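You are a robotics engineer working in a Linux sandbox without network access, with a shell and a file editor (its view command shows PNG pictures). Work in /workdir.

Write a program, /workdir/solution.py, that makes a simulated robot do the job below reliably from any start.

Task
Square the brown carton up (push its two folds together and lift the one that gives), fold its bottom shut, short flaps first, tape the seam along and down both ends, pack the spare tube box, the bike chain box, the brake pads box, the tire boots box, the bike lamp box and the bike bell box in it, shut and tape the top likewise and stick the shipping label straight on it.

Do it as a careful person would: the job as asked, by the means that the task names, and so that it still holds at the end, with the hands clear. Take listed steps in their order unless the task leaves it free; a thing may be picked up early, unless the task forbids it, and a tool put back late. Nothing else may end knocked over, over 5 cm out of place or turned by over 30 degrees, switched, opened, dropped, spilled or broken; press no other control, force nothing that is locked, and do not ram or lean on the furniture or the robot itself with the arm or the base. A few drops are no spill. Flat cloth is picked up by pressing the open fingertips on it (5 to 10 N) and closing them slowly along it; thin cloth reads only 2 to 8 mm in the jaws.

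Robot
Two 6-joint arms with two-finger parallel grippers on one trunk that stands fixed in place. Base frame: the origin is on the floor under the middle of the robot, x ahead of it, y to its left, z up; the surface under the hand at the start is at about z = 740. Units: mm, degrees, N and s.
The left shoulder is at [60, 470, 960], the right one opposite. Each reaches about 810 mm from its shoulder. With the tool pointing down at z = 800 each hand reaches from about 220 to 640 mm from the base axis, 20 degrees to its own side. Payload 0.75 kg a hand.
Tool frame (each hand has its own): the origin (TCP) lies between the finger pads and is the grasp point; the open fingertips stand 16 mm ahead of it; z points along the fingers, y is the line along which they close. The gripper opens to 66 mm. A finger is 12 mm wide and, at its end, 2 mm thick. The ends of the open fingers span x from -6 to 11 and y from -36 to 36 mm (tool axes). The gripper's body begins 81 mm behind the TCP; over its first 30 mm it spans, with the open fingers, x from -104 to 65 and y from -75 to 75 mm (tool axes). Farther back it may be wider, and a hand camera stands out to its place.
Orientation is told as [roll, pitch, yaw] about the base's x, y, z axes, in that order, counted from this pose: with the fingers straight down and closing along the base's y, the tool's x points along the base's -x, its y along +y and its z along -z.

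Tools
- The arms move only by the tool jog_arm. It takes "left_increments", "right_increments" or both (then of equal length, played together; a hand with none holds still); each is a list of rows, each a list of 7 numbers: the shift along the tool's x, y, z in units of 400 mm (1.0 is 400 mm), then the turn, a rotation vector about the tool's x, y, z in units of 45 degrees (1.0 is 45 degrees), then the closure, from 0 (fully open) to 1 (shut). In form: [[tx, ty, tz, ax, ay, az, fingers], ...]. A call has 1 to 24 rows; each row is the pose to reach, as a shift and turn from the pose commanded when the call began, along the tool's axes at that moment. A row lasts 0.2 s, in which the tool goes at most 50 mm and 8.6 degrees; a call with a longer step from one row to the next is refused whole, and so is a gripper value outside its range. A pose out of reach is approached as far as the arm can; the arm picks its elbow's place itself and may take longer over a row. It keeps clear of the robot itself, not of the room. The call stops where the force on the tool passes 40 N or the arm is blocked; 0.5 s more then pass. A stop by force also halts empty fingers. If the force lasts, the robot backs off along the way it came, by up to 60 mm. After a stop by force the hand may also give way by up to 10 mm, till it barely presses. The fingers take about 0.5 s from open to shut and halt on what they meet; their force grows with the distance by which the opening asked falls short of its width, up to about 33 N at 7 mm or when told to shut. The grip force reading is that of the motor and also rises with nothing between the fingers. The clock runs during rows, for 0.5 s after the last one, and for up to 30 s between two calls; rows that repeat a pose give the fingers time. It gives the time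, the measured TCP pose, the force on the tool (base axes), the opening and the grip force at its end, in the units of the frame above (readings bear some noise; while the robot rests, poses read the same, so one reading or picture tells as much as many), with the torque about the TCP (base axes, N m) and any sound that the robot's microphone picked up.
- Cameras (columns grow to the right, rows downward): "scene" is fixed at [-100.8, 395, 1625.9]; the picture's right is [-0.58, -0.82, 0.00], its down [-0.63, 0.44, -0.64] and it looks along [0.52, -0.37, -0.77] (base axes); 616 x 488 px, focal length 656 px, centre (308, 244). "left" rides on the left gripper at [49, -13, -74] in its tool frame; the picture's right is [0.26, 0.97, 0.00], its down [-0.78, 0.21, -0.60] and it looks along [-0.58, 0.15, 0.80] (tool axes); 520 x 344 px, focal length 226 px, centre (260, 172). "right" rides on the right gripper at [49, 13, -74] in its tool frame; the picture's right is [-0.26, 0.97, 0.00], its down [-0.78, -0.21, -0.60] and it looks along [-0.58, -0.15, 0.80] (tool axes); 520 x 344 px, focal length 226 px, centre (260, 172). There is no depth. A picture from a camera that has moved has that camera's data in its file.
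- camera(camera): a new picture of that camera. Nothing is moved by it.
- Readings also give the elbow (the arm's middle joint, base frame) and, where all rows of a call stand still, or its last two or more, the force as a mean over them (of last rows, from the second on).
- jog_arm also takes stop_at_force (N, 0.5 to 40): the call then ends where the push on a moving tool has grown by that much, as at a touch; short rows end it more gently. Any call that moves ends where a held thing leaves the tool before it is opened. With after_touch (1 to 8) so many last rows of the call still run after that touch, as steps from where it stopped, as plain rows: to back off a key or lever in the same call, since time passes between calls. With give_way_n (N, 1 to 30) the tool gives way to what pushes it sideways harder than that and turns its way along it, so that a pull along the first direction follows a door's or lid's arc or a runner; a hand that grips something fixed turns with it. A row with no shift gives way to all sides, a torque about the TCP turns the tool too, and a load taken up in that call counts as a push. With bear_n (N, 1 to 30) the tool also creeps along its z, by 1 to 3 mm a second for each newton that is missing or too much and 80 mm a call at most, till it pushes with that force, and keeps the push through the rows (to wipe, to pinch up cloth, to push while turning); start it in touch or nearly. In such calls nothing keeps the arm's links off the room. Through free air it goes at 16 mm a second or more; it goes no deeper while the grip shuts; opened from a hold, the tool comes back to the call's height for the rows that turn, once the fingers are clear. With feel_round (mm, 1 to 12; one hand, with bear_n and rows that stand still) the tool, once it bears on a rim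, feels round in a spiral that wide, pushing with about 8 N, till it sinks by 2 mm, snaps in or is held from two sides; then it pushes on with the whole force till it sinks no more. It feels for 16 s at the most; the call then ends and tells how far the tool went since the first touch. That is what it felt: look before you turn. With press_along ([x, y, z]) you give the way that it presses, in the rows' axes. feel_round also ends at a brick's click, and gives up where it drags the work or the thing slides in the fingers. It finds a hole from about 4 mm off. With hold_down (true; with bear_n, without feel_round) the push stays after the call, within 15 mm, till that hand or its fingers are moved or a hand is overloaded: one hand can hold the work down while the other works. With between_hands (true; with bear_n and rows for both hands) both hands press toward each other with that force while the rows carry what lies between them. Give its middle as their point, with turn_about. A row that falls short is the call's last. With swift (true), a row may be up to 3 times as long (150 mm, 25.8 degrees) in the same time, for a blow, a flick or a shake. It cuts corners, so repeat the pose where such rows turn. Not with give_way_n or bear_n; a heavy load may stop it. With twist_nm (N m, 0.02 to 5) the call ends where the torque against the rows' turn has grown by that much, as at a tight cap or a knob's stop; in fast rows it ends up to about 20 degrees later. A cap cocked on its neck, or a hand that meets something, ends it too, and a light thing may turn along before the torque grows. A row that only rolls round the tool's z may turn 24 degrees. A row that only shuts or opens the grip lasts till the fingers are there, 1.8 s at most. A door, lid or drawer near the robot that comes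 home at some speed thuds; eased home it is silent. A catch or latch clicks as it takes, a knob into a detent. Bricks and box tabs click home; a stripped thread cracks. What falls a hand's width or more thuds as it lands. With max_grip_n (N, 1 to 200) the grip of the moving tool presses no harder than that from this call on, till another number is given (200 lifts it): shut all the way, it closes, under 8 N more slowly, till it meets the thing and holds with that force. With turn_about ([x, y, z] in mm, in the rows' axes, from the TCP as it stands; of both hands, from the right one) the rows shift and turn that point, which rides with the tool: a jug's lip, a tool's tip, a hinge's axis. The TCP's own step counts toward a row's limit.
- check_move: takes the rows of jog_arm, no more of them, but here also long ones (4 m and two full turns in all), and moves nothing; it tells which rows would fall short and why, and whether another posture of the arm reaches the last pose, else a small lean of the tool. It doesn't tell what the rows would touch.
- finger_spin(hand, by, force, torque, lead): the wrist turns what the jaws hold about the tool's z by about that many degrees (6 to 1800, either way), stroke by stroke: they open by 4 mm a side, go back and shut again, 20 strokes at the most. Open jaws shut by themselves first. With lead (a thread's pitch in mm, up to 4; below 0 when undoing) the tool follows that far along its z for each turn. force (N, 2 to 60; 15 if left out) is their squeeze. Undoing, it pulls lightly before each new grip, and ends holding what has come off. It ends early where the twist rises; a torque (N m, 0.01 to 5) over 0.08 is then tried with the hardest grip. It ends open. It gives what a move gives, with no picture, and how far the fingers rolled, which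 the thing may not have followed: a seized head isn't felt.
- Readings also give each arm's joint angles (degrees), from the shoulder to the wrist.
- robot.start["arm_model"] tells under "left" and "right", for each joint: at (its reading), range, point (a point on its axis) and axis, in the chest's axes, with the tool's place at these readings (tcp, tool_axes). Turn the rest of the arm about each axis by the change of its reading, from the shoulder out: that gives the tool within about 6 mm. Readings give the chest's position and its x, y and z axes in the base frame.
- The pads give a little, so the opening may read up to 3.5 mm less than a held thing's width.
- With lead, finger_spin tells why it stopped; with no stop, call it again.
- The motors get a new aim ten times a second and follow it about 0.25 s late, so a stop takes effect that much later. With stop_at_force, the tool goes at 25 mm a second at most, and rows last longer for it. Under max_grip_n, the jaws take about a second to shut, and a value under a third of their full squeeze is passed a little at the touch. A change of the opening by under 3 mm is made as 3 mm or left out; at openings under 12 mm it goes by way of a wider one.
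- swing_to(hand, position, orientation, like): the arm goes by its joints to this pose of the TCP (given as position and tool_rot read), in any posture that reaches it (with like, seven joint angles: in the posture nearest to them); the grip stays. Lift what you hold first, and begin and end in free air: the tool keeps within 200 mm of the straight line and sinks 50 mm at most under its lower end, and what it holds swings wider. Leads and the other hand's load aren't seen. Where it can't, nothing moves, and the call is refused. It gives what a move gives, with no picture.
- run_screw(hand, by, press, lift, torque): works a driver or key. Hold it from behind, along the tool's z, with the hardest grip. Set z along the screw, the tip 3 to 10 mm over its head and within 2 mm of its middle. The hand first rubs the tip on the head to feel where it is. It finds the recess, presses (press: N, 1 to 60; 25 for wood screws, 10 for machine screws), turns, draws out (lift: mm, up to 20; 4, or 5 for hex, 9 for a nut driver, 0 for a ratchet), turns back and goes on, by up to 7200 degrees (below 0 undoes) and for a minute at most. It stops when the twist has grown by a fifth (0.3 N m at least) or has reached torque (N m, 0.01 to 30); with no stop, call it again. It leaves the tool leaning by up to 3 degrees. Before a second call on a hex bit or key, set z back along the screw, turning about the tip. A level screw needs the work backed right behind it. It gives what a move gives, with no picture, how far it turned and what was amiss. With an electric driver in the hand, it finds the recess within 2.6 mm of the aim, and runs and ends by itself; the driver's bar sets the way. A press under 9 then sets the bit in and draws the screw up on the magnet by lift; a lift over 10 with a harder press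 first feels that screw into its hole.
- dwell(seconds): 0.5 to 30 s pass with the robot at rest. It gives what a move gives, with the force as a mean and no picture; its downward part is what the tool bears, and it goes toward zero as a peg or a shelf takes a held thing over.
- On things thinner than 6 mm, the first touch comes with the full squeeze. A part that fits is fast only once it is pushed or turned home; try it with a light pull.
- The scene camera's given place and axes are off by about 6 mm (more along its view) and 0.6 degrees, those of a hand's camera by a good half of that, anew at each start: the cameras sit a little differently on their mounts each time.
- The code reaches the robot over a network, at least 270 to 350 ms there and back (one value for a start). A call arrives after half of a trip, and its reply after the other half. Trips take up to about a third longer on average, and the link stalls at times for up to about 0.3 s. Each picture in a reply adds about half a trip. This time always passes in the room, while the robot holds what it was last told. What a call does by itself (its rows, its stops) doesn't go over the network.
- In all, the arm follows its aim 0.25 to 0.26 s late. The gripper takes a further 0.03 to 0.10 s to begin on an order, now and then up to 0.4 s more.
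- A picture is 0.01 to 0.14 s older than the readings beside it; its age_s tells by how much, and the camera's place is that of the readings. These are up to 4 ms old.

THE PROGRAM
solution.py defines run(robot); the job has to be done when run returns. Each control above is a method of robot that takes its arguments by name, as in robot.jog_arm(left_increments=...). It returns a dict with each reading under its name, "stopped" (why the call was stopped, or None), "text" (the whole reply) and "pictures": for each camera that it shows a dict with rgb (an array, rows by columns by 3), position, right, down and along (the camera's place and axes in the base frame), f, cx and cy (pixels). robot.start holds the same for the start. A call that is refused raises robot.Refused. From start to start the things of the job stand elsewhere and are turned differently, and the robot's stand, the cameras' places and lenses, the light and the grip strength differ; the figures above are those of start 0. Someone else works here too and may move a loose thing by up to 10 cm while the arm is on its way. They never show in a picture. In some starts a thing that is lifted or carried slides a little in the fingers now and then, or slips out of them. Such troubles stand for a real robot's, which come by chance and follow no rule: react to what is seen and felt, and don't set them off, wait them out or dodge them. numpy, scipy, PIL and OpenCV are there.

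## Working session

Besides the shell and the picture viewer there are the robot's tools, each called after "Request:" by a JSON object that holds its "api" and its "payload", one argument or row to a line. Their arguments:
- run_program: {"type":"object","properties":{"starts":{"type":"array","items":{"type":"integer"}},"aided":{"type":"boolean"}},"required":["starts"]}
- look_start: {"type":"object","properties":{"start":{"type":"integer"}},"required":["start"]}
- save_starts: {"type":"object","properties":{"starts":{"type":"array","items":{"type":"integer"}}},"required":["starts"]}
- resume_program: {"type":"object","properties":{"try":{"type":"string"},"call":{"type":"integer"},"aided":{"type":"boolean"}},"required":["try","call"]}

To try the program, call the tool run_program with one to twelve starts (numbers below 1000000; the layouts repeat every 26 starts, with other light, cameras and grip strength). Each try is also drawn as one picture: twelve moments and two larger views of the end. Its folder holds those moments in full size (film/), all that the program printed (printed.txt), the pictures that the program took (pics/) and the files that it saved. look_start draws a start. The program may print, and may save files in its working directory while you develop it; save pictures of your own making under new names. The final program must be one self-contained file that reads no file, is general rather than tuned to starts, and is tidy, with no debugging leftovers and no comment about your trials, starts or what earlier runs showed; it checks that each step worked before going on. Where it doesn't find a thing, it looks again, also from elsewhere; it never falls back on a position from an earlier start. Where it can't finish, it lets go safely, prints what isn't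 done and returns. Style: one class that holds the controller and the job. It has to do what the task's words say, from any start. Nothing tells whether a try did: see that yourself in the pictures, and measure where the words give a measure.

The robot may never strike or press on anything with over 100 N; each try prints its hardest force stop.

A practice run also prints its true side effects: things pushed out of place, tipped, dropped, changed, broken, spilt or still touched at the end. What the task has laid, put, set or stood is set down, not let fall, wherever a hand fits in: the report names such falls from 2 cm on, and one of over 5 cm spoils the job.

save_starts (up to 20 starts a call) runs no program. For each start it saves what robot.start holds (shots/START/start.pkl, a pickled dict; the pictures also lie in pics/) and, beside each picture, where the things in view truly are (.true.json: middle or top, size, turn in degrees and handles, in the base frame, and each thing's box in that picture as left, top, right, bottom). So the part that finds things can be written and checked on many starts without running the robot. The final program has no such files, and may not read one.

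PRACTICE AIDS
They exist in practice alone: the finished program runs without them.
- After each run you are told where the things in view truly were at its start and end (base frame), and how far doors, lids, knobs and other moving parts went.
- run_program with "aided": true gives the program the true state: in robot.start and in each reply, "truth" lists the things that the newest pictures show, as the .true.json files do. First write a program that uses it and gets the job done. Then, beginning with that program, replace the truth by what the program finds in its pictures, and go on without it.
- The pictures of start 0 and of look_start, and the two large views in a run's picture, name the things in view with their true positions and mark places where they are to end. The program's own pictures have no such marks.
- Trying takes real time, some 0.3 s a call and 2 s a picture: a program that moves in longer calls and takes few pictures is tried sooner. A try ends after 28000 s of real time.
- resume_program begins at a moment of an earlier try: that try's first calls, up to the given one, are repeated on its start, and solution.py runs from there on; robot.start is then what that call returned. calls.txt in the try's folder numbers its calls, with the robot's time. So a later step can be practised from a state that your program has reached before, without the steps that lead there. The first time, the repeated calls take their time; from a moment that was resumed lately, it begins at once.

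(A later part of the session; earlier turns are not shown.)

```bash
cd /workdir; cat > sum.sh <<'E'
#!/bin/bash
# usage: sum.sh NNN : one-glance summary of each try of that run
for R in $(ls -dv runs/$1_*); do echo "$(basename $R): $(grep SAVED $R/log.txt | tail -1)"; grep -E 'TROUBLE|FAILED' $R/log.txt | cut -c1-${W:-230} | sed 's/^/    /'; done
E
chmod +x sum.sh; ./sum.sh 073
```

```text
073_start0: SAVED long1 call 245 t 694 real 615
    TROUBLE 269 the tape gun does not sit well in the fingers ['seal', 'tape', 'look_at_gun']
    TROUBLE 332 the tape gun does not sit well in the fingers ['seal', 'tape', 'look_at_gun']
    FAILED 401 RuntimeError('the tape gun does not sit well in the fingers') ['attempt:1771', 'seal:1742', 'tape:1620', 'look_at_gun:1009']
073_start1: SAVED label call 1077 t 3012 real 3179
    TROUBLE 279 the right arm cannot follow its path ['seal', 'tape', 'roll', 'go']
    TROUBLE 885 the tape gun does not sit well in the fingers ['seal', 'tape', 'look_at_gun']
073_start2: SAVED label call 1043 t 2853 real 2753
073_start7: SAVED long1 call 341 t 982 real 829
    TROUBLE 410 the tape does not stick ['seal', 'tape']
    TROUBLE 500 the tape does not stick ['seal', 'tape']
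    FAILED 593 RuntimeError('the tape does not stick') ['attempt:1771', 'seal:1742', 'tape:1626']
073_start8: SAVED long1 call 262 t 760 real 688
    TROUBLE 328 too little tape has run off the roll ['seal', 'tape']
    TROUBLE 393 the tape gun does not sit well in the fingers ['seal', 'tape', 'look_at_gun']
    FAILED 469 RuntimeError('too little tape has run off the roll') ['attempt:1771', 'seal:1742', 'tape:1662']
073_start21: SAVED long1 call 386 t 1062 real 814
    TROUBLE 153 a move was cut short (stopped in row 2 (right hand): the force on the tool passed its limit at 40 N (the readings are from after the stop); the comman ['<lambda>', 'carry', 'go', 'follow']
    TROUBLE 423 the tape does not stick ['seal', 'tape']
    TROUBLE 473 the carton has been moved ['seal', 'tape', 'confirm_carton']
    FAILED 514 RuntimeError('the carton has been moved') ['attempt:1771', 'seal:1742', 'tape:1614', 'confirm_carton:1051']
```

```bash
cd /workdir && cat cfg.json && wc -l src/*.py devjob.py && ls runs | tail -20
```

```text
{"tries":3}
  395 src/p0_head.py
  180 src/p0b_pic.py
  268 src/p1_ctl.py
  254 src/p2_see.py
  691 src/p3_job.py
  107 devjob.py
 1895 total
069_start21
070_start21
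071_start12
071_start20
071_start21
071_start3
071_start5
071_start7
071_start8
071_start9
072_start21
072_start5
072_start7
072_start8
073_start0
073_start1
073_start2
073_start21
073_start7
073_start8
```

```bash
cd /workdir && cat src/p0_head.py src/p0b_pic.py
```

```text
"""Erects a carton, tapes its bottom, packs six boxes, tapes its top and labels it.

Poses are 4 x 4 matrices in the base frame (mm), angles are in degrees. The carton's pose is that of the middle of
its upper rim, with y along the seam and z out of the opening.
"""
import contextlib
import functools
import itertools
import math
from types import SimpleNamespace

import cv2
import numpy as np
from numpy.linalg import inv, norm
from scipy.ndimage import binary_closing, binary_erosion, binary_opening, correlate1d
from scipy.optimize import least_squares
from scipy.spatial.transform import Rotation

X, Y, Z = np.eye(3)
HANDS = ('left', 'right')
SIDE = {'left': 1, 'right': -1}
DOWN = np.diag([-1.0, 1.0, -1.0])
TABLE = 740.0

# The arms: joint ranges, and how their joints sag, stick and yield (degrees per N m; degrees; degrees per N m).
RANGE = np.array([[-175, 175], [-104, 70], [2, 178], [-175, 175], [-105, 126], [-175, 175.0]])
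SAG = np.array([0, 0.14, 0.12, 0.9, 0.55, 3])
PLAY = np.array([0.15, 0.72, 0.4, 0.25, 0.27, 0.25])
YIELD = np.array([0.87, 0.25, 0.2, 0.8, 0.3, 3])
TIP = np.array([4, 0, 16.0])

# The carton: half its outer width and length, the walls' height, the flaps' depth.
HALF_W, HALF_L, WALL, FLAP = 83.0, 118.0, 101.0, 80.0
CARTON = ('walls', 'short flaps', 'long flaps', 'load')
SPLAYED = -46
# Squaring it up, stage by stage: the squeeze, how far it is opened, rocked up and slid, and the hands' tilts.
SQUARING = ((6, 45), (3, 60, 0, 15, (29, 33)), (3, 75, 0, 40, (34, 42)), (3, 85, 0, 70, (45, 48)),
            (2, 92, 0, 80, (48, 50)), (2, 95, 8, 80, (52, 52)), (2, 100, 18, 70, (55, 55)), (2, 110, 25, 70, (55, 55)),
            (2, 120, 32, 70, (55, 55)), (2, 130, 38, 70, (55, 55)), (2, 140, 44, 70, (55, 55)))

# The tape gun as it lies on its side: x from the handle to the roller, y toward the tape's tail, z up.
ROLLER = np.array([141.5, -50.5, 0])
ROLLER_R = 12.0
GUN_Z = TABLE + 29
GRIP_X, GRIP_Z = -40.0, -4.0
TAB = 46.0
# Its course: the roller's place along and over the seam and the gun's nod, from the far end to the near one.
END, FAR, NEAR = HALF_L + ROLLER_R, 36, -60
COURSE = [(-END - 45, 60, 5), (-END - 20, -24, FAR), (-END, -24, FAR), (-END, 0, FAR - 6), (-HALF_L, 12, 15), (-20, 12, -20),
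          (HALF_L - 15, 12, -45), (END, -40, NEAR), (END, -40, -25), (END + 30, -30, -25), (END + 30, 60, -25)]

# The label: its length and width, and its height on the feeder. Its x points from its free end onto the feeder.
LABEL = (114.0, 76.0)
LABEL_Z = TABLE + 75
LABEL_X = -33.0

BOXES = {'spare tube box': (105, 50, 40), 'bike chain box': (100, 52, 24), 'brake pads box': (75, 45, 22),
         'tire boots box': (70, 40, 22), 'bike lamp box': (60, 45, 35), 'bike bell box': (55, 52, 38)}
BOX_PAINTS = dict(zip(BOXES, ('blue', 'red', 'yellow', 'green', 'orange', 'purple')))
# Where each box goes, in this order: across and along the carton, and what it stands on, from the rim. Flat boxes
# lie at the ends and the rest in the middle, so that the short flaps can swing far in.
STOWAGE = {'bike chain box': (14, 66, -96), 'brake pads box': (20, -64, -96), 'spare tube box': (8, 0, -99),
           'bike bell box': (42, 0, -59), 'bike lamp box': (-23, 0, -59), 'tire boots box': (-28, 0, -24)}

# Colours in the plane of log(red / green) and log(blue / green): direction and its spread, least and most distance.
PAINTS = {'table': (-142, 24, 0.13, 0.37), 'card': (-60, 16, 0.25, 0.62), 'orange': (-58, 17, 0.6, 9),
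          'red': (-5, 22, 0.3, 9), 'yellow': (-88, 12, 0.28, 9), 'green': (-135, 22, 0.42, 9), 'blue': (133, 24, 0.3, 9),
          'purple': (60, 22, 0.3, 9), 'white': (0, 181, 0, 0.12)}
CARD = ('card', 'orange')
TABLE_TINT, CARD_TINT, CASTS = (-0.19, -0.15), (0.19, -0.33), np.linspace(-0.2, 0.2, 41)

# The postures from which each arm looks over the table; they differ in every joint, to tell the joints' errors apart.
SURVEY = np.array([[43, 46, 41, 26, 99, 33], [78, 52, 34, -22, 97, 67], [21, -6, 147, -90, -49, 146],
                   [20, 24, 90, -125, -73, -123], [35, -11, 131, 32, 34, -55], [83, -7, 134, -78, 44, -93],
                   [52, 43, 47, -15, 76, -147], [34, 23, 64, -36, 74, -157], [29, 4, 88, -35, 94, -80.0]])
WATCH = np.array([4, -41, 124, 24, 68, -110.0])


# ---------------------------------------------------------------------------------------------------- geometry

def cos_sin(angle):
    return math.cos(math.radians(angle)), math.sin(math.radians(angle))


def rx(angle):
    c, s = cos_sin(angle)
    return np.array([[1, 0, 0], [0, c, -s], [0, s, c]])


def ry(angle):
    c, s = cos_sin(angle)
    return np.array([[c, 0, s], [0, 1, 0], [-s, 0, c]])


def rz(angle):
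    c, s = cos_sin(angle)
    return np.array([[c, -s, 0], [s, c, 0], [0, 0, 1]])


def rot(vector):
    return Rotation.from_rotvec(vector, degrees=True).as_matrix()


def rotvec(R):
    return Rotation.from_matrix(R).as_rotvec(degrees=True)


def wrap(angle, period=360):
    return (angle + period / 2) % period - period / 2


def unit(v):
    return np.asarray(v, float) / norm(v)


def cross(a, b):
    return np.array([a[1] * b[2] - a[2] * b[1], a[2] * b[0] - a[0] * b[2], a[0] * b[1] - a[1] * b[0]], float)


def axes(z, x):
    """The rotation with this z axis and its x axis as near to x as can be."""
    z = unit(z)
    y = unit(cross(z, x))
    return np.array([cross(y, z), y, z]).T


def pose(p, R=np.eye(3)):
    T = np.eye(4)
    T[:3, :3], T[:3, 3] = R, p
    return T


def place(T, points):
    return np.asarray(points, float) @ T[:3, :3].T + T[:3, 3]


def shift(T, by):
    return pose(T[:3, 3] + by, T[:3, :3])


def turn(T, R, about):
    return pose(about + R @ (T[:3, 3] - about), R @ T[:3, :3])


def blend(A, B, u):
    R = A[:3, :3] @ rot(u * rotvec(A[:3, :3].T @ B[:3, :3]))
    return pose(A[:3, 3] + u * (B[:3, 3] - A[:3, 3]), R)


def stretch(A, B, speed, rate):
    """In how many steps of at most speed mm and rate degrees A becomes B."""
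    angle = math.degrees(math.acos(min(1, max(-1, ((A[:3, :3] * B[:3, :3]).sum() - 1) / 2))))
    return max(1, math.ceil(max(norm(B[:3, 3] - A[:3, 3]) / speed, angle / rate) - 1e-4))


def alike(A, B, mm, degrees):
    return stretch(A, B, mm, degrees) == 1


def between(A, B, n):
    return [blend(A, B, k / n) for k in range(1, n)] + [B]


def dense(path):
    return path[:1] + [T for A, B in zip(path, path[1:]) for T in between(A, B, stretch(A, B, 36, 12))]


def yaw_of(T):
    return math.degrees(math.atan2(T[1, 0], T[0, 0]))


def block(T, centre, size):
    """An obstacle: a cuboid with this centre and size in the frame T."""
    return T @ pose(centre), np.array(size) / 2


def distance(points, blocks):
    """The least distance from any point to any block; below 0 inside one."""
    least = 999.0
    for T, half in blocks:
        d = np.abs((points - T[:3, 3]) @ T[:3, :3]) - half
        d = d[d.max(1) < least]
        if len(d):
            least = min(least, (norm(np.maximum(d, 0), axis=1) + np.minimum(d.max(1), 0)).min())
    return least


def shell(x, y, z, step=13):
    """Points all over a cuboid with these extents."""
    lines = [np.linspace(a, b, int((b - a) / step) + 2) for a, b in (x, y, z)]
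    points = np.array(list(itertools.product(*lines)))
    return points[np.any([(points[:, i] == v[0]) | (points[:, i] == v[-1]) for i, v in enumerate(lines)], axis=0)]


# -------------------------------------------------------------------------------------------------------- arms

def chain(hand, q):
    """The tool's pose, and a point on and the direction of each joint's axis."""
    s = -SIDE[hand]
    shoulder = np.array([60, -470 * s, 960.0])
    R1 = rz(s * q[0])
    R3 = R1 @ ry(q[1] + q[2])
    R4 = R3 @ rz(s * q[3])
    R6 = R4 @ ry(q[4]) @ rz(s * q[5])
    elbow = shoulder + R1 @ ry(q[1]) @ [59.6, 0, 300]
    wrist = elbow + 300 * R3[:, 2]
    return (pose(wrist + 199.7 * R6[:, 2], R6), np.array([shoulder, shoulder, elbow, wrist, wrist, wrist]),
            np.array([s * Z, R1[:, 1], R1[:, 1], s * R3[:, 2], R4[:, 1], s * R6[:, 2]]))


def forward(hand, q):
    return chain(hand, q)[0]


def inverse(hand, T):
    """Both postures of the wrist that reach T; none if it is too far."""
    s = -SIDE[hand]
    w = T[:3, 3] - 199.7 * T[:3, 2] - [60, -470 * s, 960]
    level, upper = math.hypot(w[0], w[1]), math.hypot(59.6, 300)
    reach = math.hypot(level, w[2])
    if not 60 < reach < upper + 299:
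        return []
    deg = math.degrees
    crank, pan = deg(math.atan2(59.6, 300)), deg(math.atan2(w[1], w[0]))
    lift = deg(math.atan2(level, w[2]) - math.acos((upper ** 2 + reach ** 2 - 9e4) / (2 * upper * reach))) - crank
    bend = 180 - deg(math.acos((upper ** 2 + 9e4 - reach ** 2) / (600 * upper))) + crank
    M = (rz(pan) @ ry(lift + bend)).T @ T[:3, :3]
    roll, spin = s * deg(math.atan2(M[1, 2], M[0, 2])), s * deg(math.atan2(M[2, 1], -M[2, 0]))
    pitch = deg(math.acos(min(1, max(-1, M[2, 2]))))
    return [np.array([s * pan, lift, bend, roll, pitch, spin]),
            np.array([s * pan, lift, bend, wrap(roll + 180), -pitch, wrap(spin + 180)])]


def trace(hand, path, q):
    """The joint angles along a path that is begun near q; None if it leaves the arm's reach."""
    angles = []
    for T in path:
        postures = [q + wrap(p - q) for p in inverse(hand, T)]
        if not postures:
            return None
        q = min(postures, key=lambda p: np.abs(p - q).sum())
        angles.append(q)
    return np.array(angles)


def nudged(hand, q, by):
    """The posture nearest to q with the tool shifted, and free to turn a little."""
    goal = forward(hand, q)[:3, 3] + by
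    return least_squares(lambda p: np.r_[forward(hand, p)[:3, 3] - goal, (p - q) / 3], q).x


def sweep(change):
    """About how far the hand's parts go (mm) with this change of the joints."""
    return norm(change * np.array([9, 9, 7, 3, 3.5, 2]))


def spare_range(angles):
    return np.minimum(angles - RANGE[:, 0], RANGE[:, 1] - angles).min()


def ease(angles):
    """How many degrees a path keeps from the joints' ends, a stretched elbow and a straight wrist."""
    step = np.abs(np.diff(angles, axis=0)).max(initial=0)
    return min(2 * spare_range(angles) - 4, angles[:, 2].min() - 18, np.abs(angles[:, 4]).min() - 5, 45 - step)


def torques(hand, q, forces):
    """The joints' torques (N m) from forces, each given with its point in the tool's frame."""
    T, points, directions = chain(hand, q)
    return sum(((np.cross(place(T, at) - points, force) * directions).sum(1) for force, at in forces), np.zeros(6)) / 1e3


def own_weight(hand, q):
    T, points, directions = chain(hand, q)
    shoulder, _, elbow, wrist = points[:4]
    masses = ((0.8, shoulder + 0.7 * (elbow - shoulder), 1), (0.32, elbow + 0.35 * (wrist - elbow), 2),
              (0.41, elbow + 0.85 * (wrist - elbow), 3), (0.12, wrist, 4), (0.7, wrist + T[:3, :3] @ [-8, 0, 85], 5))
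    return 9.81e-3 * sum(mass * (np.cross(centre - points, -Z) * directions).sum(1) * (np.arange(6) <= last)
                         for mass, centre, last in masses)


@functools.lru_cache(None)
def hand_shape(hand, gap, bare):
    """Points on a hand that is open by gap, without the last `bare` mm of its fingers."""
    camera = -13 * SIDE[hand]
    parts = [shell((-37, 30), (-75, 75), (-108, -81)), shell((43, 67), (camera - 12, camera + 12), (-97, -73)),
             shell((-125, -60), (-25, 25), (-145, -92)), shell((-35, 35), (-30, 30), (-200, -108), 24)]
    for z in np.arange(16 - bare, -82, -9):
        k = min(76, 16 - z) / 76
        parts.append([[x, s * y, z] for x in (-1 - 29 * k, 4 - 3 * k, 9 + 23 * k)
                      for y in (gap / 2 + 6.6 * k, gap / 2 + 2 + 32 * k) for s in (1, -1)])
    return np.vstack(parts)


def finger_parts(gap):
    return [np.array([[x, side * (gap / 2 + y), z] for xs, ys, z in (((-1, 9), (0, 2), 16), ((-30, 32), (6, 34), -60))
                      for x in xs for y in ys]) for side in (1, -1)]


def arm_blocks(hand, q):
    """An arm as an obstacle for the other one."""
    T, points, _ = chain(hand, q)
    shoulder, elbow, wrist = points[1:4]
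    return [block(T, [0, 0, -32], [50, 90, 96]), block(T, [12, 0, -92], [110, 150, 36]),
            block(T, [-92, 0, -118], [66, 50, 54]), block(T, [0, 0, -165], [70, 64, 120]),
            block(pose((elbow + wrist) / 2, axes(wrist - elbow, Y + 0.01 * X)), [0, 0, 0], [60, 60, 300]),
            block(pose((shoulder + elbow) / 2, axes(elbow - shoulder, Y + 0.01 * X)), [0, 0, 0], [90, 90, 340])]


def tip_at(point, R):
    return pose(point - R @ TIP, R)


def touching(point, normal, R, off=0):
    """Shut fingers, turned by R, that touch a face with this outward normal at point (or stand off it)."""
    across = np.abs(R.T @ normal)
    return tip_at(point + normal * (off + 5 * across[0] + 2 * across[1]), R)


def chisel(toward, tilt, flip):
    """Fingers that lean by tilt toward a level direction and close in that plane."""
    c, s = cos_sin(tilt)
    return axes(unit(toward) * s - Z * c, flip * cross(Z, toward))


def fork(toward, tilt, flip=1):
    """Fingers that lean likewise but close level; with flip 1 the camera is on their underside."""
    c, s = cos_sin(tilt)
    return axes(unit(toward) * s - Z * c, flip * (-unit(toward) * c - Z * s))


# --------------------------------------------------------------------------------------------------- the carton

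def flap_frame(carton, out, angle):
    """On the hinge of the flap on the side `out`: x along the flap, z out of its outer face. 90 is shut."""
    c, s = cos_sin(angle)
    hinge = out * (HALF_W - 1.5) if abs(out[0]) > 0.5 else out * (HALF_L - 1.5) - 3.5 * Z
    return carton @ pose(hinge, axes(out * c + Z * s, Z * c - out * s))


def flap_block(carton, out, angle):
    return block(flap_frame(carton, out, angle), [FLAP / 2, 0, 0], [FLAP, 232 if abs(out[0]) > 0.5 else 160, 3])


def wall_blocks(carton, depth):
    return [block(flap_frame(carton, out, 0), [-depth / 2, 0, 0], [depth, 236 if abs(out[0]) > 0.5 else 166, 3])
            for out in (X, -X, Y, -Y)]


def on_folds(flat, opened, rocked=0, slid=0, tilts=(29, 26), off=0):
    """Both hands on the folds of the flat carton once it is opened by that angle, rocked up and slid to the right."""
    (c, s), along = cos_sin(opened), flat[:3, 1]
    base = flat @ pose([0, -115 - slid, 3.4], rx(rocked))
    return {'left': tip_at(place(base, [0, 232 + off, -3.4]), chisel(-along, tilts[0], -1)),
            'right': tip_at(place(base, [0, -160 * c - 2 - off, 160 * s + 0.5]), chisel(along, tilts[1], 1))}


def on_wall(carton, out, depth, swing, flip, off=0, along=0):
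    """Shut fingers on the wall `out`, at a lean where they grip; swing turns the lean away from the carton's -z."""
    c, s = cos_sin(swing)
    lean = -Z * c + cross(out, Z) * s
    R = rot(47 * cross(lean, out)) @ axes(-out, flip * cross(out, lean))
    half = HALF_W if abs(out[0]) > 0.5 else HALF_L
    return carton @ touching(out * half - Z * depth + cross(Z, out) * along, out, R, off)


def box_grip(name, lean, along):
    """The hand across a box, in the box's frame: leaning along it, and that far from its middle."""
    (c, s), height = cos_sin(lean), BOXES[name][2]
    return tip_at([along + 4 * c, 0, height / 2 - min(height - 9, 20)], axes([s, 0, -c], -X))


# ------------------------------------------------------------------------------------------------- the tape gun

def gun_grip(lean, x, z, skew=0):
    """The hand on the gun's handle, in the gun's frame."""
    c, s = cos_sin(lean)
    return pose([x, -16.5, z], rz(skew) @ axes([s, 0, -c], X))


def gun_pose(roller, travel, nod):
    """The gun with its roller at that point; nod below 0 leans its handle into the level direction of travel."""
    c, s = cos_sin(nod)
    R = axes(cross(Z, travel), -Z * c + travel * s)
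    return pose(roller - R @ ROLLER, R)


def gun_blocks(gun):
    roll = [block(gun @ pose([35.5, 10, -2], rz(angle)), [0, 0, 0], [102, 54, 54]) for angle in (0, 60, 120)]
    return [block(gun, [-88, -16.5, 0], [130, 22, 32]), block(gun, [120, -32, -2], [68, 62, 54]), *roll]


HELD = inv(gun_grip(50, GRIP_X - 2, GRIP_Z - 4))


# ----------------------------------------------------------------------------------------------------- pictures

def corners(blocks):
    """Blocks as convex parts, each given by its corners."""
    return [place(T, half * list(itertools.product((-1, 1), repeat=3))) for T, half in blocks]


def flat_parts():
    """The flat carton about the middle of its lowest wall, with the bottom flaps toward -x."""
    parts = []
    for (a, b), (low, high), reach in (((115, -115), (2, 2), 131.3), ((115, -45), (6, 11.8), 127.5),
                                       ((-45, -275), (11.8, 11.8), 131.3), ((-115, -275), (2, 8.8), 127.5)):
        for x, inset in ((WALL / 2, -0.5), (reach, 3)):
            parts.append(np.array([[side * x, y, z + face] for side in (1, -1) for face in (1.5, -1.5)
                                   for y, z in ((a - inset, low), (b + inset, high))]))
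    return parts


def carton_parts(carton, depth, angles):
    """The walls as a solid, and the upper flaps at these angles."""
    flaps = [flap_block(carton, out, angle) for out, angle in zip((Y, -Y, X, -X), angles)]
    return corners([block(carton, [0, 0, -depth / 2], [2 * HALF_W, 2 * HALF_L, depth])] + flaps)


def gun_parts(end=-153):
    """The gun's roll, its handle as far as `end`, and the roll's hub."""
    ring = np.array([rz(angle)[:, 0] for angle in range(0, 360, 15)])
    roll = np.vstack([[35.5, 10, z] + 54.5 * ring for z in (-25, 25)])
    handle = [[x, -16.5 + y * wide, z * high] for x in (end, -25) for y in (1, -1) for z in (1, -1)
              for wide, high in ((11, 13), (8, 16))]
    return [roll, np.array(handle), [35.5, 10, 25] + 36.7 * ring]


def moved(T, x):
    """A level pose, shifted by x[0] and x[1] and turned by x[2]."""
    return T @ pose([x[0], x[1], 0], rz(x[2]))


def project(shot, eye, points):
    """The points' pixels; far outside the picture for those behind the camera."""
    local = (points - eye[:3, 3]) @ eye[:3, :3]
    return local[..., :2] / np.maximum(local[..., 2:], 0.01) * shot.f + shot.centre


def pick(picture, pixels, outside=0):
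    columns, rows = np.moveaxis(np.rint(np.clip(pixels, -1, picture.shape[::-1])).astype(int), -1, 0)
    return np.pad(picture, (0, 1), constant_values=outside)[rows, columns]


def cast_votes(tints):
    """For each colour cast, how well it explains a picture that shows both table and card."""
    bins = np.r_[CASTS, CASTS[-1] + 0.01] - 0.005
    counts = [np.histogram2d(*(tints[::2, ::2].reshape(-1, 2) - known).T, bins)[0] for known in (TABLE_TINT, CARD_TINT)]
    return np.sqrt(np.prod([cv2.GaussianBlur(count, (0, 0), 1.5) for count in counts], axis=0))


def painted(shot, paints):
    return np.any([(np.abs(wrap(shot.hue - hue)) < spread) & (least < shot.chroma) & (shot.chroma < most)
                   for hue, spread, least, most in map(PAINTS.get, paints)], axis=0)


def covered(shot, eye, parts, margin=2):
    """The pixels on which these convex parts lie."""
    mask = np.zeros(shot.rgb.shape[:2], np.uint8)
    for part in parts:
        if ((part - eye[:3, 3]) @ eye[:3, 2]).min() < 10:
            part = np.linspace(part[:, None], part, 12).reshape(-1, 3)
            part = part[(part - eye[:3, 3]) @ eye[:3, 2] > 10]
        if len(part):
            cv2.fillConvexPoly(mask, cv2.convexHull(project(shot, eye, part).astype(np.int32)), 1)
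    return cv2.dilate(mask, np.ones((2 * margin + 1,) * 2)) > 0


def outline(shot, eye, parts):
    """The visible points of the parts' outline, as weights on all their corners, and its normals in the picture."""
    rays = np.vstack(parts) - eye[:3, 3]
    view = rays @ axes(rays.mean(0), eye[:3, 0] + 0.01)
    view = np.float32(view[:, :2] / view[:, 2:])
    cones, weights, normals, first, single = [], [], [], 0, np.eye(len(rays))
    for part in parts:
        hull = first + cv2.convexHull(view[first:first + len(part)], returnPoints=False)[:, 0]
        planes = np.cross(rays[np.roll(hull, -1)], rays[hull])
        cones.append(planes / norm(planes, axis=1, keepdims=True))
        for a, b, plane in zip(hull, np.roll(hull, -1), cones[-1]):
            n = min(round(norm(view[a] - view[b]) * shot.f / 4), 20)
            weights += [single[a] + (single[b] - single[a]) * (k + 0.5) / n for k in range(n)]
            normals += [plane] * n
        first += len(part)
    weights, normals = np.reshape(weights, (-1, len(rays))), np.reshape(normals, (-1, 3))
    points = weights @ rays
    visible = ~pick(shot.hidden, project(shot, eye, points + eye[:3, 3]), True)
    for pixels, cone in itertools.product((0.3, 3), cones):
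        beyond = points + normals * norm(points, axis=1, keepdims=True) * pixels / shot.f
        visible &= (beyond @ cone.T).max(1) > 0
    normals = normals[visible] @ eye[:3, :2]
    return weights[visible], normals / norm(normals, axis=1, keepdims=True)


def edges(shot, inside, pixels, normals, reach):
    """How far along each normal the region `inside` ends, to a fraction of a pixel; nan if not within reach."""
    steps = np.arange(-reach - 5, reach + 5.1, 0.5)
    lines = np.float32(pixels[:, None] + normals[:, None] * steps[:, None])
    member = np.where(pick(shot.hidden, lines, True), np.nan, pick(inside, lines))
    drop = correlate1d(member, np.r_[[1] * 6, [0] * 5, [-1] * 6] / 6, mode='constant', cval=np.nan)
    drop = np.nan_to_num(drop) * (np.abs(steps) <= reach)
    drop = np.minimum(drop, correlate1d(drop, np.ones(7) / 7) + 0.2)
    rough = steps[(drop - 0.15 * np.abs(steps) / max(reach, 8)).argmax(1)]
    colours = cv2.remap(shot.rgb, lines, None, cv2.INTER_CUBIC)
    change = norm(correlate1d(colours, [-1, -1, 0, 1, 1], axis=1), axis=2) * np.exp(-(steps - rough[:, None]) ** 2 / 18)
    peak = change * (np.abs(steps - steps[change.argmax(1), None]) < 1.6)
    peak = np.maximum(peak - 0.5 * peak.max(1, keepdims=True), 1e-9)
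    return np.where(drop.max(1) > 0.7, peak @ steps / peak.sum(1), np.nan)


def fit(shots, regions, scene, spread, reaches):
    """Lays a model's outline on the regions' edges. For each shot, scene(x) gives the camera's pose and the parts.

    Gives x, which is drawn toward 0 by its spread, and for each point of the outline whether an edge lies on it.
    """
    x = np.zeros(len(spread))
    for reach in reaches:
        marks, missed = [], 0
        for i, (shot, inside, (eye, parts)) in enumerate(zip(shots, regions, scene(x))):
            weights, normals = outline(shot, eye, parts)
            if len(weights):
                pixels = project(shot, eye, weights @ np.vstack(parts))
                off = edges(shot, inside, pixels, normals, reach)
                found = ~np.isnan(off)
                marks.append((i, weights[found], normals[found], ((pixels * normals).sum(1) + off)[found]))
                missed += (~found).sum()

        def errors(x):
            eyes, parts = zip(*scene(x))
            return np.concatenate([[]] + [(project(shots[i], eyes[i], weights @ np.vstack(parts[i])) * normals).sum(1) - at
                                          for i, weights, normals, at in marks])

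        start = errors(x)
        slopes = np.array([errors(x + step) - start for step in 0.01 * np.eye(len(x))]).T / 0.01
        prior, step = np.diag(1 / np.square(spread)), np.zeros(len(x))
        for scale in np.geomspace(reach, reach / 6, 8):
            weighted = slopes.T / (1 + ((start + slopes @ step) / scale) ** 2)
            step = -np.linalg.solve(weighted @ slopes + prior, weighted @ start + prior @ x)
        x = x + step
    return x, np.r_[np.abs(errors(x)) < 1.3, np.zeros(missed)]


def search(shots, eyes, charts, parts, height, near=None):
    """The level pose at this height where the parts lie on the charts' highest values and their surroundings don't."""
    chance = np.random.default_rng(0)
    inner = np.vstack([chance.dirichlet([1.6 / len(part)] * len(part), 90 // len(parts)) @ part for part in parts])
    low, high = np.vstack(parts).min(0), np.vstack(parts).max(0)
    ring = shell((low[0] - 8, high[0] + 8), (low[1] - 8, high[1] + 8), (-99, 99), (high - low).max() / 8)[:, :2]
    ring = np.unique(ring[((ring < low[:2] - 7) | (ring > high[:2] + 7)).any(1)], axis=0)
    points = np.vstack([inner, np.insert(ring, 2, high[2], axis=1)])
    weights = np.r_[np.full(len(inner), 1 / len(inner)), np.full(len(ring), -0.5 / len(ring))]
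    seeds = []
    for shot, eye, chart in zip(shots, eyes, charts):
        rays = np.insert((np.argwhere(chart > 0)[:, ::-1] - shot.centre) / shot.f, 2, 1, axis=1) @ eye[:3, :3].T
        rays = rays[rays[:, 2] < -0.2]
        seeds.append(eye[:2, 3] + rays[:, :2] / rays[:, 2:] * (height + (low[2] + high[2]) / 2 - eye[2, 3]))
    seeds = np.vstack(seeds)
    seeds = seeds[(np.abs(seeds - [520, 0]) < [350, 640]).all(1)]
    if near is not None:
        seeds = seeds[norm(seeds - near[:2, 3], axis=1) < 130 + norm(high - low) / 2]
    if len(seeds) < 20:
        return None
    yaws = chance.uniform(-180, 180, 2500)
    spots = chance.choice(seeds, len(yaws)) @ [1, 1j]
    spots -= chance.choice(inner[:, :2], len(yaws)) @ [1, 1j] * np.exp(1j * np.radians(yaws))
    tries = np.c_[spots.real, spots.imag, yaws]
    for scatter in (0.1, 0.06, 0.03, 0.015, 0.01):
        flat = (tries[:, :2] @ [1, 1j])[:, None] + np.outer(np.exp(1j * np.radians(tries[:, 2])), points[:, :2] @ [1, 1j])
        cloud = np.stack(np.broadcast_arrays(flat.real, flat.imag, height + points[:, 2]), axis=-1)
        score = sum(pick(chart, project(shot, eye, cloud)) @ weights for shot, eye, chart in zip(shots, eyes, charts))
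        best = tries[np.argsort(-score)[:30]]
        noise = chance.normal(0, scatter, (600, 3)) * [norm(high - low), norm(high - low), 150]
        tries = np.vstack([best, np.repeat(best, 20, axis=0) + noise])
    return pose([*best[0, :2], height], rz(best[0, 2]))
```

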